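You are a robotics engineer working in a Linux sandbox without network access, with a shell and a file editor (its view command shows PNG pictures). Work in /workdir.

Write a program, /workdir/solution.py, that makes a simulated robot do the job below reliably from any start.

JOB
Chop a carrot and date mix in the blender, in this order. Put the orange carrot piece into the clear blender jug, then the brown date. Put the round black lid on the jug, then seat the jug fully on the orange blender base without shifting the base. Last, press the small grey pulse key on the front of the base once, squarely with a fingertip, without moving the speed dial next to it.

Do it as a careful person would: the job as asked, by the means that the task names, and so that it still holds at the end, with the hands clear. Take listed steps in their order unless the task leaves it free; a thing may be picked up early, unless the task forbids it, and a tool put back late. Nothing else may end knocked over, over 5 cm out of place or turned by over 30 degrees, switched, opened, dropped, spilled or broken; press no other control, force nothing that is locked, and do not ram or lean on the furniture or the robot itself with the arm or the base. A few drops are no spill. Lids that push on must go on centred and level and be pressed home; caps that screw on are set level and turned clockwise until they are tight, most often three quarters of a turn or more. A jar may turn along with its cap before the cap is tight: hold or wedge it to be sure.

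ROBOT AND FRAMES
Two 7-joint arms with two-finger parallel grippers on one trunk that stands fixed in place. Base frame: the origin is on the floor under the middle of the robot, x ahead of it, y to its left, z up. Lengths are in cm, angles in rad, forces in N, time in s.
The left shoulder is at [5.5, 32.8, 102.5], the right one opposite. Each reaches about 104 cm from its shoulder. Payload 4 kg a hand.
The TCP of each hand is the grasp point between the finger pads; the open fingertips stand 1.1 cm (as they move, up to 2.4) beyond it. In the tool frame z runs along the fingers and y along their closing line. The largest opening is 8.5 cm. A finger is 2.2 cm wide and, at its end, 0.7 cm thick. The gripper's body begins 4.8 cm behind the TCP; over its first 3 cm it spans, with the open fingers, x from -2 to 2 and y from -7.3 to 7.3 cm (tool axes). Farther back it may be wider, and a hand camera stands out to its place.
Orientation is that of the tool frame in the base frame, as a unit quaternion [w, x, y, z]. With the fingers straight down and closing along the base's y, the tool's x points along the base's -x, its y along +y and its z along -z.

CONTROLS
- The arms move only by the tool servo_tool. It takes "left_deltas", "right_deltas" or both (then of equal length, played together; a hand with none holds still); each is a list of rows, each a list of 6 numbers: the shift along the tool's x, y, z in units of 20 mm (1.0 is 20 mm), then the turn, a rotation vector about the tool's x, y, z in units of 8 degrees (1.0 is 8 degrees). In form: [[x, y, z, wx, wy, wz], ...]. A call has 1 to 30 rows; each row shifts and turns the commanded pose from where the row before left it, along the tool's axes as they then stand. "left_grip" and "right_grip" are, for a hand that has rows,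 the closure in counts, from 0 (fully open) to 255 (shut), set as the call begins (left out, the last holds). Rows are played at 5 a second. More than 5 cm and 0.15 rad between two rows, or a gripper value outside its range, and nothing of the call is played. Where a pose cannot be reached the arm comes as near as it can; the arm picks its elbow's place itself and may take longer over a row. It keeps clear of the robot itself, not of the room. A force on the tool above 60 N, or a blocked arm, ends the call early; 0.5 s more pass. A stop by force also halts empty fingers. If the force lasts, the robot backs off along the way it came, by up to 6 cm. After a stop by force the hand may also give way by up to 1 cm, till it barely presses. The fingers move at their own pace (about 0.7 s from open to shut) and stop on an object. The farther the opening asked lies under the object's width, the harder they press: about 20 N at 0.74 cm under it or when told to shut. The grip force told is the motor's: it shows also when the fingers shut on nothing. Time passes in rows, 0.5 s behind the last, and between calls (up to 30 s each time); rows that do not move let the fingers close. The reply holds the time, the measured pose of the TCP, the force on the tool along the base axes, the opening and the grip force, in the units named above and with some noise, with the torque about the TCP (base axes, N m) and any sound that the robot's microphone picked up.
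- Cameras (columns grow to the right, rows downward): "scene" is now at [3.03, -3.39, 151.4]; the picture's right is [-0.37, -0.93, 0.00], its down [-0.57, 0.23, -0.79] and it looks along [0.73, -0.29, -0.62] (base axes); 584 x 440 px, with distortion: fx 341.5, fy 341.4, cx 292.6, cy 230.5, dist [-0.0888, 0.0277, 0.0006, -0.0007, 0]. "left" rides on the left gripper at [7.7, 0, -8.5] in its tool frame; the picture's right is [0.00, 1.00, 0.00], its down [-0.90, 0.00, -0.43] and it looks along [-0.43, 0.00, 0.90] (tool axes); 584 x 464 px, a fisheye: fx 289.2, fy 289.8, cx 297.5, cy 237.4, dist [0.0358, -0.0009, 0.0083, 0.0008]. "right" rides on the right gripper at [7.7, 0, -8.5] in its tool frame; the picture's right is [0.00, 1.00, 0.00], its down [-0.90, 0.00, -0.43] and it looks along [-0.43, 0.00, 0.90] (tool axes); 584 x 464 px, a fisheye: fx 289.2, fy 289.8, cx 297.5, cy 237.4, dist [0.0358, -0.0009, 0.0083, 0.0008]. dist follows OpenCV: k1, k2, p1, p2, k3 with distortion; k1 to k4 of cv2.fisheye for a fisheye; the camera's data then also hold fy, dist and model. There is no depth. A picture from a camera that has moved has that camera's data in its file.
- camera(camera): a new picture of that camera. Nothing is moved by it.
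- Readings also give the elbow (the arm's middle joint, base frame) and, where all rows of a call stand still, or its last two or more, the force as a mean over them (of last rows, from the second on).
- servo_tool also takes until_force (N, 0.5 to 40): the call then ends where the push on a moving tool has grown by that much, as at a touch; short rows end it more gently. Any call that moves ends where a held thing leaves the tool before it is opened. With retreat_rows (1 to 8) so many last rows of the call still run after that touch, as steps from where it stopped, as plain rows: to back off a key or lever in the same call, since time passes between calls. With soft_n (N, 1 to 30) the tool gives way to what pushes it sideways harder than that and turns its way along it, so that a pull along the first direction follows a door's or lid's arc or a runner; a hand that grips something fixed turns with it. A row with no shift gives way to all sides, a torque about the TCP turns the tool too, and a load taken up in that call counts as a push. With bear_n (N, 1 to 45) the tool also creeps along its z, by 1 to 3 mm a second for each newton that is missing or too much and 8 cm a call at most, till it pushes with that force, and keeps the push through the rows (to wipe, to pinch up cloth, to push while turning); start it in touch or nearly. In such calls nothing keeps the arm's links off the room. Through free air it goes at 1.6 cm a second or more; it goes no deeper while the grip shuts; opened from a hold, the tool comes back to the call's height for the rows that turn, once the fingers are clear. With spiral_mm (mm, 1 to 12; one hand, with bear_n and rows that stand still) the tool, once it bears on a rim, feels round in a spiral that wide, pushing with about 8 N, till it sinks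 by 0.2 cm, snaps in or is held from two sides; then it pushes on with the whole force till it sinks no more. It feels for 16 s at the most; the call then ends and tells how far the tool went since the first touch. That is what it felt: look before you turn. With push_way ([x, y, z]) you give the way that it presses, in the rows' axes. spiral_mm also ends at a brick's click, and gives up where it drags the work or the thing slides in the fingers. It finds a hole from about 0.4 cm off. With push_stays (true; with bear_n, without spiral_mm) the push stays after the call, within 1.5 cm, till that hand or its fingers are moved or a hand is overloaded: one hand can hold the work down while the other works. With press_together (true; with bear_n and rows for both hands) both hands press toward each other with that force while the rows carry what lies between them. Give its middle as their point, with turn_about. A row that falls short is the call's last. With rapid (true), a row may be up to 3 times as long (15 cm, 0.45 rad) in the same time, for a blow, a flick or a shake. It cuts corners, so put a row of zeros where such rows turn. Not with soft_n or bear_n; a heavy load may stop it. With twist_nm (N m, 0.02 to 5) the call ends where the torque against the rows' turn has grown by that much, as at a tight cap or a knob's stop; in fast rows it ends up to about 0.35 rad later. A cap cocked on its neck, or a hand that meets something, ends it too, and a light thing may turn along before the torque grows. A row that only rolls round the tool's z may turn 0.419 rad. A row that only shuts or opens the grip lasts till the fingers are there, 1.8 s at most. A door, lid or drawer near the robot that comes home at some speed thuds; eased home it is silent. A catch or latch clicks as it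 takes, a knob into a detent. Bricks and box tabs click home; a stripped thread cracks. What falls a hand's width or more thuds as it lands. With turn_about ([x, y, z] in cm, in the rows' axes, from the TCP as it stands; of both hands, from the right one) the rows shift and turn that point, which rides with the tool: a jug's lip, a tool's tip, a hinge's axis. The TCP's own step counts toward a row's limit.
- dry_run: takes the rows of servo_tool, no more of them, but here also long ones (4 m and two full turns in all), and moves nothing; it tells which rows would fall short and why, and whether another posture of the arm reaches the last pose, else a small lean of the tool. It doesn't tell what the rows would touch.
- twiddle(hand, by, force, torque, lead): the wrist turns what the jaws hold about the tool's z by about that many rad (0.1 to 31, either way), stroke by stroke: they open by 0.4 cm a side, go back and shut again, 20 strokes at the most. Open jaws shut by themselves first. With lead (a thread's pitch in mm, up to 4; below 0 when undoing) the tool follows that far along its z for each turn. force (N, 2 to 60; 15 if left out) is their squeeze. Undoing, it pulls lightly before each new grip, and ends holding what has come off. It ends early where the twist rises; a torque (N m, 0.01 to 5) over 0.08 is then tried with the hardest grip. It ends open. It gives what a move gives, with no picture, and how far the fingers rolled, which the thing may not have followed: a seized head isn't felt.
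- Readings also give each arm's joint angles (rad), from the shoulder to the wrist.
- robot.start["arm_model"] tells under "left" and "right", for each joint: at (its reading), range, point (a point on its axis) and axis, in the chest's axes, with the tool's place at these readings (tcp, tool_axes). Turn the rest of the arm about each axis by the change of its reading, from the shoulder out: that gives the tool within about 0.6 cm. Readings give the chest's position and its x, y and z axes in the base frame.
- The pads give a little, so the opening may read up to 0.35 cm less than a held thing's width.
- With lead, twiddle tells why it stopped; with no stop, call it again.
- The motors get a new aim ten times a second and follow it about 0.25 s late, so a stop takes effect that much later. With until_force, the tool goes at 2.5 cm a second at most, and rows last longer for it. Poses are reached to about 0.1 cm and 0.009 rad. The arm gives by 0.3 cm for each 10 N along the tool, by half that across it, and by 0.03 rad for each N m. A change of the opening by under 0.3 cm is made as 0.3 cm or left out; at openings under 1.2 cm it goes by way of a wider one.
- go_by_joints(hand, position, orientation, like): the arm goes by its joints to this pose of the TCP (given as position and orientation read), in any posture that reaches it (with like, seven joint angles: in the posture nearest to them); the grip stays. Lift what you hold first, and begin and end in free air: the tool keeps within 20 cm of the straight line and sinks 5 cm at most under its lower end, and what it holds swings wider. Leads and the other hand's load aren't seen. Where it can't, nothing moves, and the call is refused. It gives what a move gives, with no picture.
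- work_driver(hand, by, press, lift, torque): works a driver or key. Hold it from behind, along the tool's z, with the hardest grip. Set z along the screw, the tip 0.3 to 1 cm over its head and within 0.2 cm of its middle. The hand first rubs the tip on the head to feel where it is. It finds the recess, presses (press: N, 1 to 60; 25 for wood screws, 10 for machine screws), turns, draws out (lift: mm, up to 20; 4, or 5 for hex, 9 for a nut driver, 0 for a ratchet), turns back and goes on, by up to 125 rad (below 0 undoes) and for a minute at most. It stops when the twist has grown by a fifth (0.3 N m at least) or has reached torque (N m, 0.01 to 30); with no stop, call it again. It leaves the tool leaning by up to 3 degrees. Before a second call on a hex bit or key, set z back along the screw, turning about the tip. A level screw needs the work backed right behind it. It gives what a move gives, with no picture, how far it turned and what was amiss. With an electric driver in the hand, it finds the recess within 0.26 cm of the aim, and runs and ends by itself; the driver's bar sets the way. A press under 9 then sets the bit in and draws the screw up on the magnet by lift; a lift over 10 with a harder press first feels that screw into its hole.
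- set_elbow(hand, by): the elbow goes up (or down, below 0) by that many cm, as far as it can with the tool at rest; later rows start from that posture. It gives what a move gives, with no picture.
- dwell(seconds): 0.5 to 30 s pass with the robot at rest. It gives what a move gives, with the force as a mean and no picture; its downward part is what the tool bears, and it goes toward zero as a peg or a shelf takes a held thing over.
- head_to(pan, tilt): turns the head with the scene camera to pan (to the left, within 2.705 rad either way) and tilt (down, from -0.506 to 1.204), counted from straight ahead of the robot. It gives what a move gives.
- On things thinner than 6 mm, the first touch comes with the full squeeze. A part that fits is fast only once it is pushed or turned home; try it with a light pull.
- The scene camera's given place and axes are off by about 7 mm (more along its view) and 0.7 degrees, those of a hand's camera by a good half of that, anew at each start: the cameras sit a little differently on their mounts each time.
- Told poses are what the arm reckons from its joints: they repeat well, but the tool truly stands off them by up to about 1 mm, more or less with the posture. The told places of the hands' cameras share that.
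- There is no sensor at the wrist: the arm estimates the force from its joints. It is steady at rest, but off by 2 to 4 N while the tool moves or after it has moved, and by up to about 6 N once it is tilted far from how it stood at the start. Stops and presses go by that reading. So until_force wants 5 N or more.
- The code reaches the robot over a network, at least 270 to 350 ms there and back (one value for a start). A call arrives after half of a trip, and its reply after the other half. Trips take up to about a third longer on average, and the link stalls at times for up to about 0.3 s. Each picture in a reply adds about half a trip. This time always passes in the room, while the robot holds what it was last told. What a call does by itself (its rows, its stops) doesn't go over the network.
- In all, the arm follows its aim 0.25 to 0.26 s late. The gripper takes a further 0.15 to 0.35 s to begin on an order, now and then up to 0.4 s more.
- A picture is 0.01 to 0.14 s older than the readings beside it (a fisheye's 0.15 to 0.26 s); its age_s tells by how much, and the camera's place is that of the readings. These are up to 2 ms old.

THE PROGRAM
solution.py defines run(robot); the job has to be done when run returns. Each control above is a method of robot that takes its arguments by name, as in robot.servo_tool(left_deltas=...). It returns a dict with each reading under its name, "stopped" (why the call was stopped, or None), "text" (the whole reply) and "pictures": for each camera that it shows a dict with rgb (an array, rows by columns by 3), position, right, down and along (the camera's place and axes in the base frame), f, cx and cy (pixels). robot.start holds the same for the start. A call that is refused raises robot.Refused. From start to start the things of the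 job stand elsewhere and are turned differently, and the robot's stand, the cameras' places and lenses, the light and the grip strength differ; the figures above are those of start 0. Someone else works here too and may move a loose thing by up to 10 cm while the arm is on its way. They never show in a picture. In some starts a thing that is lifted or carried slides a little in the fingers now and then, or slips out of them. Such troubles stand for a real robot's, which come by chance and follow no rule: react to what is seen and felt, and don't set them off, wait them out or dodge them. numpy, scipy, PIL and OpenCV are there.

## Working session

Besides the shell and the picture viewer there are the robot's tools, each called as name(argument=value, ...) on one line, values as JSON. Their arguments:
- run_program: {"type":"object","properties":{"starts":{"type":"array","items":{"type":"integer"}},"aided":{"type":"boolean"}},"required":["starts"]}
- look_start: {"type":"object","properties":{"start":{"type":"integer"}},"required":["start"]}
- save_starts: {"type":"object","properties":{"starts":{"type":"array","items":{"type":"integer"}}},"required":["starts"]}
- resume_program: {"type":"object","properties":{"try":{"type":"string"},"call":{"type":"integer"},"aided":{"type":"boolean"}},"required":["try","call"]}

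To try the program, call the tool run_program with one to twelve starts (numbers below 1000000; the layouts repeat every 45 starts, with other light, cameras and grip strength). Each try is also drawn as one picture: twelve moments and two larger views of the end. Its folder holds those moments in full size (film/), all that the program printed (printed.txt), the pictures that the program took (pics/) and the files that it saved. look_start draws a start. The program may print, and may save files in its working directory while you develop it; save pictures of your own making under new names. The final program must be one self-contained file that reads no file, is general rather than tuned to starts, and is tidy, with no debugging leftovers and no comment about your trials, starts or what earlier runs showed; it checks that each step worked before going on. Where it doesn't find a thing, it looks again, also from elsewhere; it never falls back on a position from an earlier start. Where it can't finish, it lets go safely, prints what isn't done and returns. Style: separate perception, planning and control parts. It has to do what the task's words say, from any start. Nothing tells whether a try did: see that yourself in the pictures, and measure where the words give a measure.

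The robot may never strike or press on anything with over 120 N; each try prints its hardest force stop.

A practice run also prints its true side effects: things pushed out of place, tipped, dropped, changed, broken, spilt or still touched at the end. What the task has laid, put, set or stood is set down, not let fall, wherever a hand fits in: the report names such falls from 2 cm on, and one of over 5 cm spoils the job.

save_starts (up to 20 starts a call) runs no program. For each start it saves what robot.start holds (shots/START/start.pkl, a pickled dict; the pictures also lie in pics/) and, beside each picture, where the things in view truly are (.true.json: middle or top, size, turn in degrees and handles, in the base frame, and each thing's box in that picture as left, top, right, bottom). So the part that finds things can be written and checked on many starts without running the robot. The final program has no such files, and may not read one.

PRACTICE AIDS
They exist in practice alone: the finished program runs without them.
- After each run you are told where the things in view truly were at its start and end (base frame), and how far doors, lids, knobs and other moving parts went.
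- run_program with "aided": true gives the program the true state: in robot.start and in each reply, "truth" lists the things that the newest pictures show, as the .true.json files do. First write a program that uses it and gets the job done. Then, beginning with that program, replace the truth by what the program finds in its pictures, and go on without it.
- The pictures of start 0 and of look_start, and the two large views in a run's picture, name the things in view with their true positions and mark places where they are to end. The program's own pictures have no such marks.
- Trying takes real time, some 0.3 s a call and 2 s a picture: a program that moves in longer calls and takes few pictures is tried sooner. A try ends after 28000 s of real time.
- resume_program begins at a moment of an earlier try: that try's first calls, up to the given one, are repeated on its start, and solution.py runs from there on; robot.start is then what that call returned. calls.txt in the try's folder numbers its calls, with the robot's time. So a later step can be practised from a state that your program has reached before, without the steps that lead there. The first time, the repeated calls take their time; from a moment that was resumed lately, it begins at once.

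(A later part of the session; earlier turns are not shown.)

```bash
cd /workdir && cat src/e_job.py
```

```text
# ======================================================================================
# The job: looking for things and closing in on them
# ======================================================================================

class Scout:
    """Moves the head and the hands to see things."""

    def __init__(self, machine, eyes):
        self.machine, self.eyes, self.kitchen = machine, eyes, machine.kitchen
        self.blind_poses = []

    def view(self, camera, of_load=False):
        return self.eyes.view(camera, self.machine.picture(camera), self.machine.arms, of_load)

    def look(self, camera, name, anywhere=False):
        """Note where the things in a new picture are, and give the match of the named one."""
        view = self.view(camera)
        return {other: self.kitchen.spot(other, view, anywhere and other == name, other == name)
                for other in self.kitchen.loose}[name]

    def aim_hand(self, spot, pitches, distance=34, gaze=None):
        errand = lookouts(spot, pitches, distance, gaze)
        arm = self.machine.assign([errand], self.machine.free_arms())
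        self.machine.travel(arm, errand)
        return arm

    def check_unmoved(self, name, camera, before=None):
        before = before or self.kitchen.things[name]
        self.kitchen.spot(name, self.view(camera))
        if norm(self.kitchen.things[name].p - before.p) > 1.2:
            raise Missed(f"the {name} has been moved")

    def looks(self, spot, finder, pitches=(40, 55, 25), distance=40, first=None):
        """Yields what a finder makes of looks at a spot from about these pitches, each from another side.

        An arm that is named as the first begins with a look from where it stands."""
        if first and (found := finder(self.view(first.side))):
            yield found
        for pitch, gaze in zip(pitches, self.kitchen.frame.yaw + np.array([-40, -10, -70]) * DEG):
            with suppress(OutOfReach):
                arm = self.aim_hand(spot, (pitch, pitch + 8, pitch - 8), distance, gaze)
                if found := finder(self.view(arm.side)):
                    yield found

    def measure_base(self):
        """The base's pose from a close look at its ring."""
        ring = self.kitchen.things["base"].at(JUG_ON_BASE.p)
        for match in self.looks(ring, partial(self.kitchen.spot, "base"), (45, 35, 55), 25):
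            return match.pose
        raise Trouble("the base was not found")

    def sees_in_jug(self, arm, name):
        jug = self.kitchen.things["jug"]
        return any(self.looks(jug.at(3 * UP), partial(find_in_jug, name, jug=jug), (72, 50), 42, first=arm))

    def sees_on_counter(self, arm, name):
        """Whether a piece shows anywhere outside the jug, and still does in a closer look."""
        if not any(self.look(camera, name, anywhere=True) for camera in ("scene", arm.side)):
            return False
        return any(self.looks(self.kitchen.things[name].p, partial(self.kitchen.spot, name), (80, 55), 28))

    def first_views(self):
        """Sets of views for as long as the room is unknown: from the start, then with a hand raised."""
        start = self.machine.robot.start
        yield [self.eyes.view(camera, picture, self.machine.arms) for camera, picture in start["pictures"].items()]
        gaze = start["head pan, tilt"][0]
        arms = sorted(self.machine.arms, key=lambda arm: abs(wrap(bearing(arm.pose.p) - gaze)))
        for swing, arm in product((0, -35 * DEG, 35 * DEG), arms):
            with suppress(OutOfReach):
                self.machine.approach(arm, first_lookout(arm.chain, arm.pose, gaze, swing))
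            self.machine.face(80 * heading(gaze + swing) + COUNTER * UP)
            yield [self.view("scene"), self.view(arm.side)]

    def survey(self):
        """Find the blender's base, and with it the counter and what else shows on it."""
        seen = []
        for views in self.first_views():
            seen += views
            if any([self.kitchen.spot("base", view) for view in views]):
                sightings = [(name, view, self.kitchen.spot(name, view, wanted=False))
                             for name, view in product(self.kitchen.loose, seen[::-1])]
                self.eyes.align_head([sighting for sighting in sightings if sighting[2]])
                return self.machine.face(self.kitchen.frame.at([-14, 35, 10]))
        raise Trouble("the blender was not found")

    def sightings(self, name, whole=False):
        """Yields whenever the kitchen has a likely place for a thing: its last one, then after ever wider looks."""
        def knows():
            return name in self.kitchen.things and (self.kitchen.handle_seen or not whole)

        if knows():
            yield
        if self.look("scene", name, anywhere=True) and knows():
            yield
        spots = [self.kitchen.frame.at([-14, y, 3]) for y in (65, 35, 90, 5)]
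        if name in self.kitchen.things:
            last = self.kitchen.things[name].p
            spots = [last + (10 if name in ("jug", "base") else 0) * UP] + sorted(spots, key=lambda spot: norm(spot - last))
        for pitches, spot in product(((80, 62), (42, 28)), spots):
            with suppress(OutOfReach):
                arm = self.aim_hand(spot, pitches)
                if any(self.look(camera, name, spot is not spots[0] or name not in self.kitchen.things) and knows()
                       for camera in (arm.side, "scene")):
                    yield

    def locate(self, name, whole=False):
        for _ in self.sightings(name, whole):
            return self.kitchen.things[name]
        raise Trouble(f"the {name} was not found")

    def sight(self, arm, name, rough=0):
        """A thing's pose as the arm's own camera now shows it.

        Failing that, the head may confirm a pose that was seen from less than the rough distance."""
        if match := self.look(arm.side, name):
            self.kitchen.things[name] = match.pose
        elif not (rough and self.look("scene", name) and self.kitchen.ranges[name] < rough):
            return None
        return self.kitchen.things[name]

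    def close_in(self, name, errand_for, arms=None, later=(), whole=False, rough=0):
        """Bring a hand to the beginning of an errand, till a look shows the thing where the errand was planned for.

        Gives the arm and the errand's poses, set right by that look."""
        for _ in islice(self.sightings(name, whole), 3):
            arm, thing = None, self.kitchen.things[name]
            for _ in range(6):
                errand = errand_for(thing)
                for option, pose in product(errand.options, self.blind_poses):
                    option.cost += option.poses[0].gap_to(pose, 20) < 6
                arm, joint_cost = (arm, 2.0) if arm else (self.machine.assign([errand, *later], arms), 0.5)
                poses = self.machine.travel(arm, errand, joint_cost)
                seen = self.sight(arm, name, rough)
                if seen is None or (whole and not self.kitchen.handle_seen):
                    self.blind_poses.append(arm.pose)
                    break
                if seen.gap_to(thing, 4) < 1.2:
                    return arm, [seen @ thing.inverse() @ pose for pose in poses]
                arm, thing = arm if seen.gap_to(thing, 4) < 4 else None, seen
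        raise Trouble(f"the {name} was not found")

    def look_again(self, arm, name, poses):
        """Poses set right by a last look from close by."""
        thing = self.kitchen.things[name]
        seen = self.sight(arm, name)
        if seen is None or seen.gap_to(thing, 4) > 1.5:
            raise Missed(f"the {name} is not where it was")
        return [seen @ thing.inverse() @ pose for pose in poses]


# ======================================================================================
# The job: its steps
# ======================================================================================

def sits_in(pose, seat, play):
    """Whether a thing is level and down in its seat, within that sideways play."""
    offset = pose.p - seat.p
    return norm(offset[:2]) < play and offset[2] < 0.5 and pose.tilt < 3.5 * DEG


class Cook:
    """Does the steps of the job; each one checks its outcome and raises Trouble if it has not worked."""

    def __init__(self, robot):
        self.kitchen = Kitchen()
        self.machine = Machine(robot, self.kitchen)
        self.scout = Scout(self.machine, Eyes(robot.start["pictures"]))
        self.things = self.kitchen.things
        self.lid_home = None
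        self.lid_press = 12.0
        self.key_touched = False

    def attempt(self, step, tries):
        """Do a step, and do it again from a safe state if it fails."""
        for arm in self.machine.arms:
            arm.handicap = 0.0
        for left in reversed(range(tries)):
            try:
                return step()
            except (Trouble, self.machine.robot.Refused) as trouble:
                print(f"Trouble: {trouble}.")
                self.make_safe(keep_load=left and isinstance(trouble, Missed) and not self.machine.holder("jug"))
                if not left or self.key_touched or self.machine.holder("jug"):
                    raise

    def make_safe(self, keep_load):
        """Take the hands out of tight places, and put back what they hold."""
        for arm, action in product(self.machine.arms, [self.back_out] if keep_load else [self.back_out, self.put_back]):
            try:
                action(arm)
            except (Trouble, self.machine.robot.Refused) as trouble:
                print(f"Trouble: {trouble}.")

    def back_out(self, arm):
        way, arm.way_out = arm.way_out, []
        if way:
            arm.move(way, CAREFUL)

    def put_back(self, arm):
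        load = arm.load
        if load is not None:
            self.machine.travel(arm, set_downs(load))
            arm.lower(3.3, (1.7 if load.name == "jug" else 1) * TOUCH)
            self.kitchen.expect(load.name, arm.pose @ load.grip)
            if load.name == "jug":
                self.unhook(arm)
            else:
                self.let_go(arm, arm.opening + 2, [arm.pose.back(10)])

    def let_go(self, arm, opening, way_out):
        arm.load, arm.way_out = None, way_out
        arm.set_opening(opening)
        self.back_out(arm)

    def pinch(self, arm, name, poses, widths):
        """Go down on a thing, shut the fingers on it and lift it."""
        hover, grasp, lifted = poses[:3]
        arm.way_out, opening = [hover], arm.opening
        if arm.move([grasp.back(5), grasp], SLOW, TOUCH):
            if norm(arm.pose.p - grasp.p) > 0.5:
                raise Trouble(f"a finger met something on the way to the {name}")
            arm.move([arm.pose.shifted(0.3 * UP)], SLOW)
        arm.set_opening(0)
        if not widths[0] < arm.opening < widths[1]:
            arm.set_opening(opening)
            raise Trouble(f"the fingers missed the {name}")
        thing = self.kitchen.take_away(name)
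        if name == "lid":
            thing = thing.turned(thing.R[:, 2] * (bearing(grasp.R[:, 0]) - thing.yaw), thing.p)
        grip = arm.pose.inverse() @ thing
        home = Pose.upright(thing.p if thing.p[2] < COUNTER + 5 else self.lid_home.p, thing.yaw)
        arm.load, arm.way_out = Load(name, Pose(grip.p * [1, 0, 1], grip.R), home, arm.opening), [lifted]
        self.back_out(arm)
        return arm

    def regrip(self, arm, finder):
        """See how the held thing now lies in the hand."""
        view = self.scout.view(arm.side, of_load=True)
        match = finder(view, arm.pose @ arm.load.grip)
        if match is None or match.pose.tilt > 20 * DEG:
            raise Trouble(f"the {arm.load.name} does not lie right in the hand")
        arm.load.grip = arm.pose.inverse() @ match.pose
        return view

    def take_piece(self, name):
        length, radius, _ = PIECES[name]
        later = [piece_releases(self.scout.locate("jug"))]
        arm, poses = self.scout.close_in(name, partial(piece_grasps, name), later=later)
        return self.pinch(arm, name, poses, (0.6 * radius, 2 * length + 1))

    def put_in(self, name):
        """Put the carrot or the date into the jug."""
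        arm = self.machine.holder(name) or self.take_piece(name)
        try:
            _, (hover, low) = self.scout.close_in("jug", piece_releases, [arm], rough=np.inf)
            arm.way_out = [hover]
            if arm.move([low], SLOW, TOUCH):
                raise Missed("the hand met the jug")
            self.scout.check_unmoved("jug", arm.side)
            released = arm.unload()
        except Slipped:
            if norm((arm.pose.p - self.things["jug"].p)[:2]) > 12:
                raise
            released = None
        self.let_go(arm, arm.opening + 1.5, arm.way_out)
        if not (self.scout.sees_in_jug(arm, name) or (released and not self.scout.sees_on_counter(arm, name))):
            raise Trouble(f"the {name} is not in the jug")
        self.kitchen.take_away(name)

    def take_lid(self):
        jug = self.scout.locate("jug")
        self.lid_home = self.lid_home or self.scout.locate("lid")
        arm, poses = self.scout.close_in("lid", partial(lid_grasps, jug=jug))
        return self.pinch(arm, "lid", poses, (2 * KNOB_RADIUS - 0.8, 2 * KNOB_RADIUS + 0.6))

    def put_lid_on(self):
        arm = self.machine.holder("lid") or self.take_lid()
        _, (_, over, *_) = self.scout.close_in("jug", partial(lid_placings, load=arm.load), [arm], rough=70)
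        seated = Pose.upright(self.things["jug"].at(LID_ON_JUG.p), (over @ arm.load.grip).yaw)
        first, *entry = lid_entry(seated)
        arm.move([over], CAREFUL)
        self.regrip(arm, find_held_lid)
        arm.way_out = [over]
        arm.carry([first], SLOW)
        self.scout.check_unmoved("jug", "scene")
        self.regrip(arm, find_held_lid)
        arm.way_out = [arm.pose, over]
        if arm.carry([first] + entry, 0.7 * SLOW, TOUCH):
            raise Missed("the lid met the jug's rim")
        if not arm.lower(1.2 + 0.11 * self.lid_press, self.lid_press):
            raise Missed("the lid has not come to bear on the jug")
        self.kitchen.lidded = True
        self.let_go(arm, FULL_OPENING, [arm.pose.back(8)])
        self.check_lid(arm)

    def check_lid(self, arm):
        jug, lid = self.things["jug"], None
        looks = self.scout.looks(jug.at(LID_ON_JUG.p), partial(find_lid_on_jug, jug=jug), (80, 65, 55), 24, first=arm)
        for lid in (match.pose for match in islice(looks, 2)):
            if sits_in(lid, jug @ LID_ON_JUG, 1.5):
                return
        self.kitchen.lidded = False
        self.kitchen.expect("lid", lid or jug @ LID_ON_JUG)
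        self.lid_press = min(self.lid_press + 12, 36)
        raise Trouble("the lid is not home")

    def present_handle(self):
        """Turn the standing jug till a hand can carry it by its handle."""
        def cost(by):
            return self.machine.best_arm([hooks(jug.turned(UP * by, jug.p), self.things["base"])])[0]

        for _ in range(4):
            jug = self.scout.locate("jug", whole=True)
            costs = {0: cost(0) - 0.7}
            for by in sorted(both_ways(25, 45, 65, 90, 130, 170), key=abs):
                if min(costs.values()) > 1.3 + 0.3 * abs(by):
                    costs[by] = cost(by) + 0.3 * abs(by)
            by = np.clip(min(costs, key=costs.get), -65 * DEG, 65 * DEG)
            if by == 0:
                return
            arm, (halt, pinch, *arc, away) = self.scout.close_in("jug", partial(jug_turnings, by=by), whole=True)
            arm.way_out = [halt]
            if arm.move([pinch.back(5), pinch], SLOW, TOUCH):
                raise Trouble("a finger met the jug")
            arm.set_opening(0)
            try:
                if arm.opening < HANDLE_RADIUS:
                    raise Trouble("the fingers missed the jug's handle")
                arm.move(arc, SLOW)
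            finally:
                self.let_go(arm, 4.0, [arm.pose.back(8)])
            self.kitchen.expect("jug", self.things["jug"].turned(UP * by, self.things["jug"].p))
            self.scout.look(arm.side, "jug")

    def hook_jug(self, base):
        """Pass the fingers through the handle, spread them and lift the jug a little. Gives the arm and its way on."""
        arm, (halt, *poses) = self.scout.close_in("jug", partial(hooks, base=base), whole=True)
        arm.way_out = [halt]
        arm.move(poses[:1], CAREFUL)
        before, inside, deep, loaded, raised, middle, over, *_ = self.scout.look_again(arm, "jug", poses)
        arm.way_out = [before, halt]
        unloaded = [arm.force]
        for way, opening in (([inside.back(4), inside], 7.0), ([deep], FULL_OPENING)):
            if arm.move(way, SLOW, TOUCH):
                raise Trouble("a finger met the jug")
            unloaded.append(arm.force)
            arm.set_opening(opening)
        if not find_hooked_jug(self.scout.view(arm.side), self.things["jug"]):
            arm.set_opening(7.0)
            raise Trouble("the fingers missed the jug's handle")
        home = self.kitchen.take_away("jug")
        arm.load, arm.way_out = Load("jug", loaded.inverse() @ home.shifted(0.35 * home.R[:, 0]), home), []
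        arm.move([loaded, loaded.shifted(2 * UP)], SLOW / 2)
        if (np.mean(unloaded, 0) - arm.force)[2] < JUG_WEIGHT / 3:
            raise Trouble("the jug does not hang on the fingers")
        return arm, [raised, middle, over]

    def unhook(self, arm):
        jug, arm.load = arm.pose @ arm.load.grip, None
        before, inside, deep, _ = (jug @ pose for pose in hook_poses(np.sign(jug.R[:, 1] @ arm.pose.R[:, 2])))
        arm.way_out = [inside, before]
        arm.move([deep], SLOW / 2)
        arm.set_opening(6.0)
        arm.move([inside], SLOW)
        self.let_go(arm, 1.5, [before])

    def seat_jug(self):
        if self.things["jug"].p[2] > COUNTER + 5 and self.jug_is_seated():
            return
        base = self.scout.measure_base()
        self.present_handle()
        arm, (raised, middle, over) = self.hook_jug(base)
        self.regrip(arm, find_hooked_jug)
        self.scout.check_unmoved("base", arm.side, base)
        seat = Pose(base.at(JUG_ON_BASE.p), (over @ arm.load.grip).R)
        arm.move([raised], CAREFUL)
        try:
            arm.move([middle, over], CAREFUL)
            self.lower_jug(arm, seat)
        except Trouble:
            arm.way_out = [arm.pose.shifted((over.p - arm.pose.p) * UP), middle, raised]
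            raise
        self.kitchen.expect("jug", seat)
        self.unhook(arm)
        if not self.jug_is_seated():
            raise Trouble("the jug is not seated")

    def lower_jug(self, arm, seat):
        """Lower the jug into the base's ring; where the ring takes its weight too early, try again away from there."""
        for _ in range(7):
            self.regrip(arm, find_hooked_jug)
            arm.carry([seat.shifted(2.5 * UP)], SLOW)
            force, torque = arm.force, arm.torque
            arm.lower(1.9, 1.5 * TOUCH)
            if (relief := (arm.force - force)[2]) > JUG_WEIGHT / 2:
                contact = arm.pose.p + 100 * np.cross(UP, arm.torque - torque) / relief
                seat = seat.shifted(-0.55 * heading(bearing(contact - seat.p)))
            else:
                for by in (0.8, 0.4, 0.4, 0.4):
                    arm.lower(by, 1.5 * TOUCH)
                    if (arm.force - force)[2] > JUG_WEIGHT * 2 / 3:
                        return
            arm.move([arm.pose.shifted(2 * UP)], SLOW)
        raise Trouble("the jug does not go down into the base")

    def jug_is_seated(self):
        finder = partial(find_jug_on_base, jug=self.things["jug"], base=self.things["base"])
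        for base, jug in islice(self.scout.looks(self.things["jug"].at(10 * UP), finder, (48, 45, 52), 36), 2):
            self.kitchen.expect("jug", jug)
            if sits_in(jug, base @ JUG_ON_BASE, 1.1):
                return True
        return False

    def pulse(self):
        """Press the key: in small steps, since the base slides easily, and only till it clicks."""
        arm, (halt, touch) = self.scout.close_in("base", key_presses)
        inward, clicks = self.things["base"].R[:, 0], self.machine.clicks
        arm.way_out = [halt]
        arm.move([touch.shifted(-2.5 * inward)], SLOW)
        touch, = self.scout.look_again(arm, "base", [touch])
        arm.move([touch.shifted(-1.2 * inward), touch.shifted(-0.45 * inward)], SLOW / 2)
        arm.servo([], still=3)
        free = arm.force
        while not self.key_touched and (arm.pose.p - touch.p) @ inward < 0.9:
            arm.servo([arm.pose.shifted(0.12 * inward)], still=2)
            self.key_touched = self.machine.clicks > clicks or (free - arm.force) @ inward > TOUCH
        if self.machine.clicks == clicks:
            raise Trouble("the key did not click")
        arm.servo([arm.pose.shifted(depth * inward) for depth in (0.15, 0.3, 0.3, 0.3, -0.4, -1.2)])
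        self.back_out(arm)

    def stand_back(self):
        arm = self.machine.arms[0]
        with suppress(OutOfReach):
            self.machine.travel(arm, lookouts(self.things["jug"].p, (30, 45, 15), 42))


def run(robot):
    cook = Cook(robot)
    steps = [("find the blender", cook.scout.survey, 1),
             ("put the carrot into the jug", partial(cook.put_in, "carrot"), 5),
             ("put the date into the jug", partial(cook.put_in, "date"), 5),
             ("put the lid on", cook.put_lid_on, 5),
             ("seat the jug on the base", cook.seat_jug, 4),
             ("press the pulse key", cook.pulse, 3),
             ("take the hand away", cook.stand_back, 1)]
    for number, (_, step, tries) in enumerate(steps):
        try:
            cook.attempt(step, tries)
        except (Trouble, robot.Refused):
            print("Not done: " + "; ".join(what for what, _, _ in steps[number:]) + ".")
            return
    print("Done.")
```

```bash
cd /workdir && cat src/a_head.py src/b1_view.py
```

```text
"""Carrot and date into the blender jug, lid on, jug onto the base, one pulse.

Lengths are in cm, angles in rad, forces in N, all in the robot's base frame unless said otherwise.
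The parts are: geometry, perception, planning, control, and the steps of the job.
"""
from contextlib import suppress
from copy import copy
from dataclasses import dataclass, field, replace
from functools import partial
from itertools import islice, product

import cv2
import numpy as np
from scipy import ndimage
from scipy.spatial.transform import Rotation

# ======================================================================================
# Geometry
# ======================================================================================

UP = np.array([0.0, 0.0, 1.0])
DEG = np.pi / 180
RANDOM = np.random.default_rng(0)


class Trouble(Exception):
    """A step has not worked."""


class OutOfReach(Trouble):
    """No free way was found."""


class Missed(Trouble):
    """A thing has not come to its place, but may stay in the hand for another go."""


class Slipped(Trouble):
    """The fingers have lost what they held."""


def unit(v):
    return v / np.maximum(norm(v), 1e-12)[..., None]


def norm(v):
    return np.sqrt(np.einsum("...i,...i", v, v))


def wrap(angle):
    return (angle + np.pi) % (2 * np.pi) - np.pi


def heading(yaw):
    return np.stack([np.cos(yaw), np.sin(yaw), np.zeros_like(yaw, float)], -1)


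def bearing(v):
    return np.arctan2(v[..., 1], v[..., 0])


def turn(rotvec):
    return Rotation.from_rotvec(rotvec).as_matrix()


def turn_vector(matrix):
    return Rotation.from_matrix(matrix).as_rotvec()


@dataclass(eq=False)
class Pose:
    """A frame: its origin p and its axes, the columns of R."""
    p: np.ndarray
    R: np.ndarray = field(default_factory=lambda: np.eye(3))

    @staticmethod
    def upright(p, yaw=0.0):
        return Pose(np.array(p, float), turn(UP * yaw))

    def __matmul__(self, other):
        return Pose(self.at(other.p), self.R @ other.R)

    def at(self, local):
        return np.asarray(local, float) @ self.R.T + self.p

    def local(self, points):
        return (np.asarray(points, float) - self.p) @ self.R

    def inverse(self):
        return Pose(-self.p @ self.R, self.R.T)

    def shifted(self, by):
        return Pose(self.p + by, self.R)

    def back(self, distance):
        return self.shifted(-distance * self.R[:, 2])

    def turned(self, rotvec, about):
        matrix = turn(rotvec)
        return Pose(about + matrix @ (self.p - about), matrix @ self.R)

    def angle_to(self, other):
        return norm(turn_vector(self.R.T @ other.R))

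    def gap_to(self, other, lever):
        """The distance to another pose, with the turn between them counted at a lever's length."""
        return norm(other.p - self.p) + lever * self.angle_to(other)

    def steps_to(self, other, step, turn_step):
        """Evenly spaced poses on the straight way to another pose, that one included."""
        spin = turn_vector(self.R.T @ other.R)
        count = int(np.ceil(max(norm(other.p - self.p) / step, norm(spin) / turn_step, 1e-6)))
        return [Pose(self.p + (other.p - self.p) * t, self.R @ turn(spin * t))
                for t in np.arange(1, count + 1) / count]

    @property
    def yaw(self):
        return bearing(self.R[:, 0])

    @property
    def tilt(self):
        return np.arccos(np.clip(self.R[2, 2], -1, 1))


def tool_pose(p, yaw, pitch, roll=0.0):
    """Fingers pointing to the heading yaw, pitch below level; at roll 0 the camera is on top."""
    z = np.cos(pitch) * heading(yaw) - np.sin(pitch) * UP
    x = np.sin(pitch) * heading(yaw) + np.cos(pitch) * UP
    return Pose(np.array(p, float), np.column_stack([x, np.cross(z, x), z]) @ turn(UP * roll))


@dataclass(eq=False)
class Column:
    """An upright round solid, hollow if it has a bore. The margin is the distance to keep from it."""
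    foot: np.ndarray
    radius: float
    height: float
    margin: float = 4.0
    bore: float = -np.inf

    def distance(self, points):
        local = points - self.foot
        radius = np.hypot(local[..., 0], local[..., 1])
        out = np.maximum(radius - self.radius, self.bore - radius)
        over = np.abs(local[..., 2] - self.height / 2) - self.height / 2
        return np.hypot(np.maximum(out, 0), np.maximum(over, 0)) + np.minimum(np.maximum(out, over), 0)


@dataclass(eq=False)
class Box:
    """A solid between two corners in a frame."""
    frame: Pose
    low: tuple
    high: tuple
    margin: float = 4.0

    def distance(self, points):
        local = self.frame.local(points)
        out = np.maximum(self.low - local, local - self.high)
        return norm(np.maximum(out, 0)) + np.minimum(out.max(-1), 0)


class Drop(Box):
    """Room in which a load would fall to the floor if it slipped; only the load is to keep out of it."""


@dataclass(eq=False)
class Rod:
    """A solid around the line between two points."""
    a: np.ndarray
    b: np.ndarray
    radius: float
    margin: float = 4.0

    def distance(self, points):
        along = self.b - self.a
        t = np.clip(((points - self.a) * along).sum(-1) / (along * along).sum(-1), 0, 1)
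        return norm(points - self.a - t[..., None] * along) - self.radius


@dataclass(eq=False)
class Group:
    """Several solids taken as one."""
    solids: list
    margin: float = 4.0

    def distance(self, points):
        return np.min([solid.distance(points) for solid in self.solids], 0)


# ======================================================================================
# The robot's build
# ======================================================================================

SIDES = ("left", "right")
FULL_OPENING = 8.5
BODY = [Column(np.zeros(3), 9.0, 140.0, 2.0), Column(UP * 140, 12.0, 25.0, 1.0),
        Box(Pose(np.zeros(3)), (-15, -45, 0), (20, 45, 77))]
# Each link's balls lie between two joints, at some share of the way, and have a radius.
LINK_BALLS = ([(1, 3, t, 5.8) for t in (0.25, 0.4, 0.55, 0.7)] + [(1, 3, 0.85, 6.5), (1, 3, 1.0, 7.5), (3, 5, 0.2, 6.5)]
              + [(3, 5, t, 5.5) for t in (0.4, 0.6, 0.8)] + [(3, 5, 1.0, 6.5)])
UPPER_ARM_WEIGHT, FOREARM_WEIGHT, HAND_WEIGHT = 22.8, 15.8, 26.3
HAND_MIDDLE = (0.5, 0.0, -15.6)
SHOULDER_STRENGTH = 39.0  # N m


def fingertip(opening):
    """How far the fingertips stand beyond the TCP."""
    return 2.45 - 1.35 * (max(opening, 0) / FULL_OPENING) ** 2.3


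def hand_balls(opening):
    """Balls (x, y, z, radius in the tool frame) that cover the fingers, gripper, camera and wrist."""
    half, tip = opening / 2, fingertip(opening)
    side = [(0, half + 0.4, tip - 1.1, 1.1), (0, half + 0.6, tip - 2.8, 1.3), (0, half + 1.5, tip - 5.4, 1.9),
            (0, 3.7 + 0.45 * half, -6.0, 2.0), (0, 4.4 + 0.2 * half, -8.0, 2.1), (0, 1.8, -7.0, 2.3),
            (8.2, 0.9, -10.0, 2.1), (-4.0, 0.9, -10.2, 2.3), (6.2, 2.8, -15.8, 2.5)]
    middle = [(0, 0, z, 4.3) for z in (-12.5, -16.0, -19.5, -23.0, -27.0)] + [(6.2, 0, -15.8, 2.5)]
    return np.array(side + [(x, -y, z, r) for x, y, z, r in side] + middle)


class Chain:
    """Kinematics of one arm, for many postures at once."""

    def __init__(self, start, side):
        model = start["arm_model"][side]
        chest = Pose(np.array(start["chest position"]), np.array(start["chest axes"]).T)
        self.at = np.array(model["at"])
        self.low, self.high = np.array(model["range"]).T
        self.points = chest.at(model["point"])
        self.axes = unit(np.array(model["axis"]) @ chest.R.T)
        self.tool = chest @ Pose(np.array(model["tcp"]), turn(turn_vector(np.array(model["tool_axes"]).T)))
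        self.skew = np.array([np.cross(np.eye(3), axis) for axis in self.axes])
        self.shoulder = self.points[1]
        self.wrist = self.tool.local(self.points[5])
        self.upper, self.lower = norm(np.diff(self.points[1::2], axis=0))

    def forward(self, q):
        """TCP, tool axes, joint places and joint axes of each posture."""
        change = (np.atleast_2d(q) - self.at)[:, :, None, None]
        turns = np.eye(3) + np.sin(change) * self.skew + (1 - np.cos(change)) * (self.skew @ self.skew)
        R, shift = np.tile(np.eye(3), (len(change), 1, 1)), 0.0
        points, axes = [], []
        for j in range(7):
            points.append(R @ self.points[j] + shift)
            axes.append(R @ self.axes[j])
            R = R @ turns[:, j]
            shift = points[j] - R @ self.points[j]
        return R @ self.tool.p + shift, R @ self.tool.R, np.stack(points, 1), np.stack(axes, 1)

    def pose(self, q):
        tcp, R, _, _ = self.forward(q)
        return Pose(tcp[0], R[0])

    def reach(self, q, p, R, rounds):
        """Bring postures to tool poses by the least joint motion, as the robot's servo does."""
        for _ in range(rounds):
            tcp, tool, points, axes = self.forward(q)
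            twist = 0.5 * np.cross(tool, R, axis=-2).sum(-1)
            cosine = 0.5 * ((tool * R).sum((-1, -2)) - 1)
            error = np.hstack([(p - tcp) / 30, unit(twist) * np.arctan2(norm(twist), cosine)[:, None]])
            Jt = np.concatenate([np.cross(axes, tcp[:, None] - points) / 30, axes], 2)
            step = (Jt @ np.linalg.solve(Jt.transpose(0, 2, 1) @ Jt + 0.002 * np.eye(6), error[..., None]))[..., 0]
            step /= np.maximum(1, 2 * np.abs(step).max(1, keepdims=True))
            q = np.clip(q + step, self.low + 0.03, self.high - 0.03)
        return q, norm(error) < 0.006

    def spans(self, poses):
        """Whether the wrist lies neither too near nor too far from the shoulder at all these tool poses."""
        span = norm(np.array([pose.at(self.wrist) for pose in poses]) - self.shoulder)
        cosine = (span ** 2 - self.upper ** 2 - self.lower ** 2) / (2 * self.upper * self.lower)
        return np.cos(self.high[3] - 0.03) < cosine.min() and cosine.max() < np.cos(0.25)

    def slack(self, q):
        """How far each posture is from a joint's end or from a straight elbow."""
        return np.minimum(np.minimum(q - self.low, self.high - q).min(-1), q[..., 3] - 0.2)

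    def droop(self, q):
        """How far each posture's elbow is swung away from its highest place."""
        joints = self.forward(q)[2]
        line = unit(joints[:, 5] - self.shoulder)
        sides = unit(np.cross(line, joints[:, 3] - self.shoulder)), unit(np.cross(line, UP))
        return np.arccos(np.clip((sides[0] * sides[1]).sum(-1), -1, 1))

    def burden(self, q, weight, place):
        """The torque (N m) on the shoulder's lifting joint in each posture, with a weight at a place in the tool frame."""
        tcp, R, joints, axes = self.forward(q)
        loads = ((UPPER_ARM_WEIGHT, joints[:, [1, 3]].mean(1)), (FOREARM_WEIGHT, joints[:, [3, 5]].mean(1)),
                 (HAND_WEIGHT, tcp + R @ HAND_MIDDLE), (weight, tcp + R @ place))
        moment = sum(force * (point - self.shoulder) for force, point in loads)
        return np.abs((np.cross(moment, UP) * axes[:, 1]).sum(-1)) / 100

    def balls(self, q, hand):
        """Centres and radii of balls that cover the links, and of the hand's balls, in each posture."""
        tcp, R, joints, _ = self.forward(q)
        links = np.stack([joints[:, a] + t * (joints[:, b] - joints[:, a]) for a, b, t, _ in LINK_BALLS], 1)
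        centres = np.concatenate([links, hand[:, :3] @ R.transpose(0, 2, 1) + tcp[:, None]], 1)
        return centres, np.r_[[ball[3] for ball in LINK_BALLS], hand[:, 3]]


# ======================================================================================
# Perception: pictures and the matching of outlines
# ======================================================================================

GREY, ORANGE = 0, 1


def sample(image, pixels):
    """Values of an image at fractional pixels."""
    flat = pixels.reshape(-1, 2).astype(np.float32)
    grid = np.resize(flat, (len(flat) // 1000 + 1, 1000, 2))
    values = cv2.remap(image, grid, None, cv2.INTER_LINEAR)
    return values.reshape((-1,) + image.shape[2:])[:len(flat)].reshape(pixels.shape[:-1] + image.shape[2:])


def told_camera(picture):
    axes = np.column_stack([picture["right"], picture["down"], picture["along"]])
    return Pose(np.array(picture["position"], float), turn(turn_vector(axes)))


class View:
    """A picture with its lens and its camera's place; parts hidden by the given balls are left out."""

    def __init__(self, picture, camera, white=np.ones(3), blockers=()):
        self.camera = camera
        self.eye = camera.p
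        self.focal = np.array([picture["f"], picture.get("fy", picture["f"])])
        self.middle = np.array([picture["cx"], picture["cy"]])
        self.dist = np.array(picture.get("dist", np.zeros(5)), float)
        self.fisheye = picture.get("model") == "fisheye"
        self.rgb = (picture["rgb"] / white).astype(np.float32)
        red, green, blue = cv2.split(self.rgb)
        self.channels = np.dstack([(red + green + blue) / 3, (red - blue) / 2])
        self.blockers = list(blockers)
        self.free = self.free_pixels()

    def without(self, blockers):
        view = copy(self)
        view.blockers = self.blockers + list(blockers)
        view.free = view.free_pixels()
        return view

    def project(self, points):
        local = self.camera.local(points)
        x, y, z = local[..., 0], local[..., 1], local[..., 2]
        radius, k = np.hypot(x, y) + 1e-9, self.dist
        if self.fisheye:
            t = np.arctan2(radius, z)
            s = t * t
            flat = local[..., :2] * (t * (1 + s * (k[0] + s * (k[1] + s * (k[2] + s * k[3])))) / radius)[..., None]
        else:
            z = np.maximum(z, 0.5 * radius)
            x, y, s = x / z, y / z, (radius / z) ** 2
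            scale = 1 + s * (k[0] + s * (k[1] + s * k[4]))
            flat = np.stack([x * scale + 2 * k[2] * x * y + k[3] * (s + 2 * x * x),
                             y * scale + 2 * k[3] * x * y + k[2] * (s + 2 * y * y)], -1)
        return flat * self.focal + self.middle

    def rays(self, pixels):
        pixels = np.asarray(pixels, float)
        bent = ((pixels - self.middle) / self.focal).reshape(-1, 1, 2)
        undistort = cv2.fisheye.undistortPoints if self.fisheye else cv2.undistortPoints
        flat = undistort(bent, np.eye(3), self.dist).reshape(pixels.shape)
        return unit(np.concatenate([flat, np.ones(pixels.shape[:-1] + (1,))], -1)) @ self.camera.R.T

    def on_level(self, pixels, height):
        rays = self.rays(pixels)
        return self.eye + rays * (height - self.eye[2]) / np.minimum(rays[..., 2:], -0.02)

    def free_pixels(self):
        rows, columns = self.rgb.shape[:2]
        rays = self.rays(np.dstack(np.meshgrid(np.arange(1.5, columns, 4), np.arange(1.5, rows, 4))))
        free = rays @ self.camera.R[:, 2] > np.cos(62 * DEG)
        for *place, radius in self.blockers:
            centre = place - self.eye
            if norm(centre) > radius + 2:
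                free &= rays @ centre < np.sqrt(centre @ centre - radius ** 2)
        free[[0, -1]] = free[:, [0, -1]] = False
        return cv2.resize(free.astype(np.float32), (columns, rows))

    def sees(self, points):
        return sample(self.free, self.project(points)) > 0.5


@dataclass(eq=False)
class Edges:
    """Points on a thing's edges, with the edges' directions and their lighter sides (zero if not known)."""
    points: np.ndarray
    along: np.ndarray
    lighter: np.ndarray
    shown: np.ndarray = True
    channel: np.ndarray = GREY

    def __post_init__(self):
        shape = np.broadcast_shapes(self.points.shape[:-1], np.shape(self.shown))
        self.points, self.along, self.lighter = (np.broadcast_to(v, shape + (3,))
                                                 for v in (self.points, self.along, self.lighter))
        self.shown, self.channel = np.broadcast_to(self.shown, shape), np.broadcast_to(self.channel, shape)

    def __add__(self, other):
        axis = self.points.ndim - 2
        return Edges(*(np.concatenate(pair, axis) for pair in zip(vars(self).values(), vars(other).values())))

    def pictured(self, view, pose):
        """Pixels, normals toward the lighter side, and which of the points can be seen."""
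        pixels = view.project(pose.at(self.points))
        normals = unit(view.project(pose.at(self.points + 0.02 * self.along)) - pixels)[..., ::-1] * [1, -1]
        side = ((view.project(pose.at(self.points + 0.02 * self.lighter)) - pixels) * normals).sum(-1, keepdims=True)
        return pixels, np.where(side < 0, -normals, normals), self.shown & (sample(view.free, pixels) > 0.5)


@dataclass(eq=False)
class Match:
    """A fitted pose, the share of the outline's visible points that lie on edges, and their number.

    It is not whole if the thing's turn was not seen, and not sure if something else might look as much like it."""
    pose: Pose
    support: float
    seen: int
    whole: bool = True
    sure: bool = True


def outline_scores(views, outline, poses, blur):
    """How well the pictures' edges run along an outline, for poses that each hold a list of places."""
    total, count = 0.0, 0.0
    for view in views:
        smooth = cv2.GaussianBlur(view.channels, (0, 0), blur)
        slopes = np.stack([cv2.Sobel(smooth, -1, 1, 0), cv2.Sobel(smooth, -1, 0, 1)], -1) / 8
        slopes = slopes / np.hypot(norm(slopes), 2.0 / blur)[..., None]
        slopes = slopes.reshape(slopes.shape[:2] + (4,)).astype(np.float32)
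        sums, counts = [], []
        for pose in poses:
            pose = Pose(pose.p.reshape(-1, 1, 3), pose.R)
            edges = outline(pose.local(view.eye))
            pixels, normals, seen = edges.pictured(view, pose)
            both = sample(slopes, pixels)
            slope = np.where(edges.channel[..., None] == GREY, both[..., :2], both[..., 2:])
            across = (slope * normals).sum(-1)
            askew = np.abs(slope[..., 0] * normals[..., 1] - slope[..., 1] * normals[..., 0])
            agree = np.maximum(np.where(edges.lighter.any(-1), across, np.abs(across)) - askew, 0)
            sums.append((agree * seen).sum(-1))
            counts.append(0.7 * seen.sum(-1) + 0.3 * edges.shown.sum(-1))
        total, count = total + np.array(sums), count + np.array(counts)
    return total / np.maximum(count, 1)


def nearest_edges(view, edges, pose, reach):
    """For each point of an outline, the sharpest edge within reach pixels across it."""
    pixels, normals, seen = edges.pictured(view, pose)
    steps = np.arange(-reach - 2, reach + 2.1, 0.5)
    line = pixels[:, None] + steps[:, None] * normals[:, None]
    sideways = (normals[:, ::-1] * [1, -1])[:, None]
    both = np.mean([sample(view.channels, line + k * sideways) for k in (-2, -1, 0, 1, 2)], 0)
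    profile = np.where(edges.channel[:, None] == GREY, both[..., 0], both[..., 1])
    slope = 2 * ndimage.gaussian_filter1d(profile, 1.4, order=1, mode="nearest")
    slope = np.where(edges.lighter.any(-1)[:, None], slope, np.abs(slope))
    before, here, after, steps = slope[:, 3:-5], slope[:, 4:-4], slope[:, 5:-3], steps[4:-4]
    peaks = np.where((here >= before) & (here > after) & (here > 0.8), here, 0)
    best = np.arange(len(peaks)), np.argmax(np.sqrt(peaks) / (1 + (steps / reach) ** 2), 1)
    bend = np.maximum(2 * here[best] - before[best] - after[best], 1e-6)
    offset = steps[best[1]] + 0.25 * np.clip((after[best] - before[best]) / bend, -1, 1)
    return pixels + offset[:, None] * normals, normals, np.minimum(peaks[best] / 3, 1) * seen, seen


def fit_outline(views, outline, guess, spread, reaches=(6, 4, 3, 2, 2), pivot=np.zeros(3)):
    """Move a pose till its outline lies on the pictures' edges; spread is the doubt in its shifts and turns."""
    spread = np.array(spread, float)
    loose = spread > 0

    def moved(x):
        change = np.zeros(6)
        change[loose] = x * spread[loose]
        return guess @ Pose(pivot + change[:3], turn(change[3:])) @ Pose(-pivot)

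    def misses(pose):
        return np.concatenate([((view.project(pose.at(edges.points)) - pixels) * normals).sum(-1)
                               for view, edges, (pixels, normals, _, _) in zip(views, outlines, found)])

    x = np.zeros(loose.sum())
    for reach in reaches:
        outlines = [outline(moved(x).local(view.eye)) for view in views]
        found = [nearest_edges(view, edges, moved(x), reach) for view, edges in zip(views, outlines)]
        weights, seen = (np.concatenate([hits[k] for hits in found]) for k in (2, 3))
        miss = misses(moved(x))
        slopes = np.column_stack([(misses(moved(x + 0.01 * axis)) - miss) / 0.01 for axis in np.eye(len(x))])
        step = np.zeros(len(x))
        for scale in np.geomspace(reach / 2, max(reach / 6, 0.4), 8):
            trust = weights / (1 + ((miss + slopes @ step) / scale) ** 2) ** 2 / max(scale, 0.7) ** 2
            step = -np.linalg.solve(slopes.T * trust @ slopes + np.eye(len(x)), slopes.T * trust @ miss + x)
        x = x + step
    pixels_per_cm = np.concatenate([view.focal[0] / norm(moved(x).at(edges.points) - view.eye)
                                    for view, edges in zip(views, outlines)])
    on_edge = (np.abs(misses(moved(x))) < np.maximum(1, 0.1 * pixels_per_cm)) * weights
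    return Match(moved(x), on_edge.sum() / max(seen.sum(), 1), seen.sum())


def straight_edges(lines, spacing, **more):
    """Edges along lines, each given by its two ends and its lighter side."""
    rows = [(start + t * (end - start), unit(end - start), lighter) for start, end, lighter in np.array(lines, float)
            for t in np.linspace(0, 1, int(norm(end - start) / spacing) + 2)]
    return Edges(*np.array(rows).transpose(1, 0, 2), **more)


def mirrored(lines):
    return np.concatenate([lines, np.multiply(lines, [1, -1, 1])])


def best_apart(scores, places, distance, count):
    """The numbers of the best scores whose places lie at least that distance apart."""
    scores, chosen = scores.copy(), []
    while len(chosen) < count and scores.max() > 0:
        chosen.append(np.argmax(scores))
        scores[norm(places - places[chosen[-1]]) < distance] = 0
    return chosen
```

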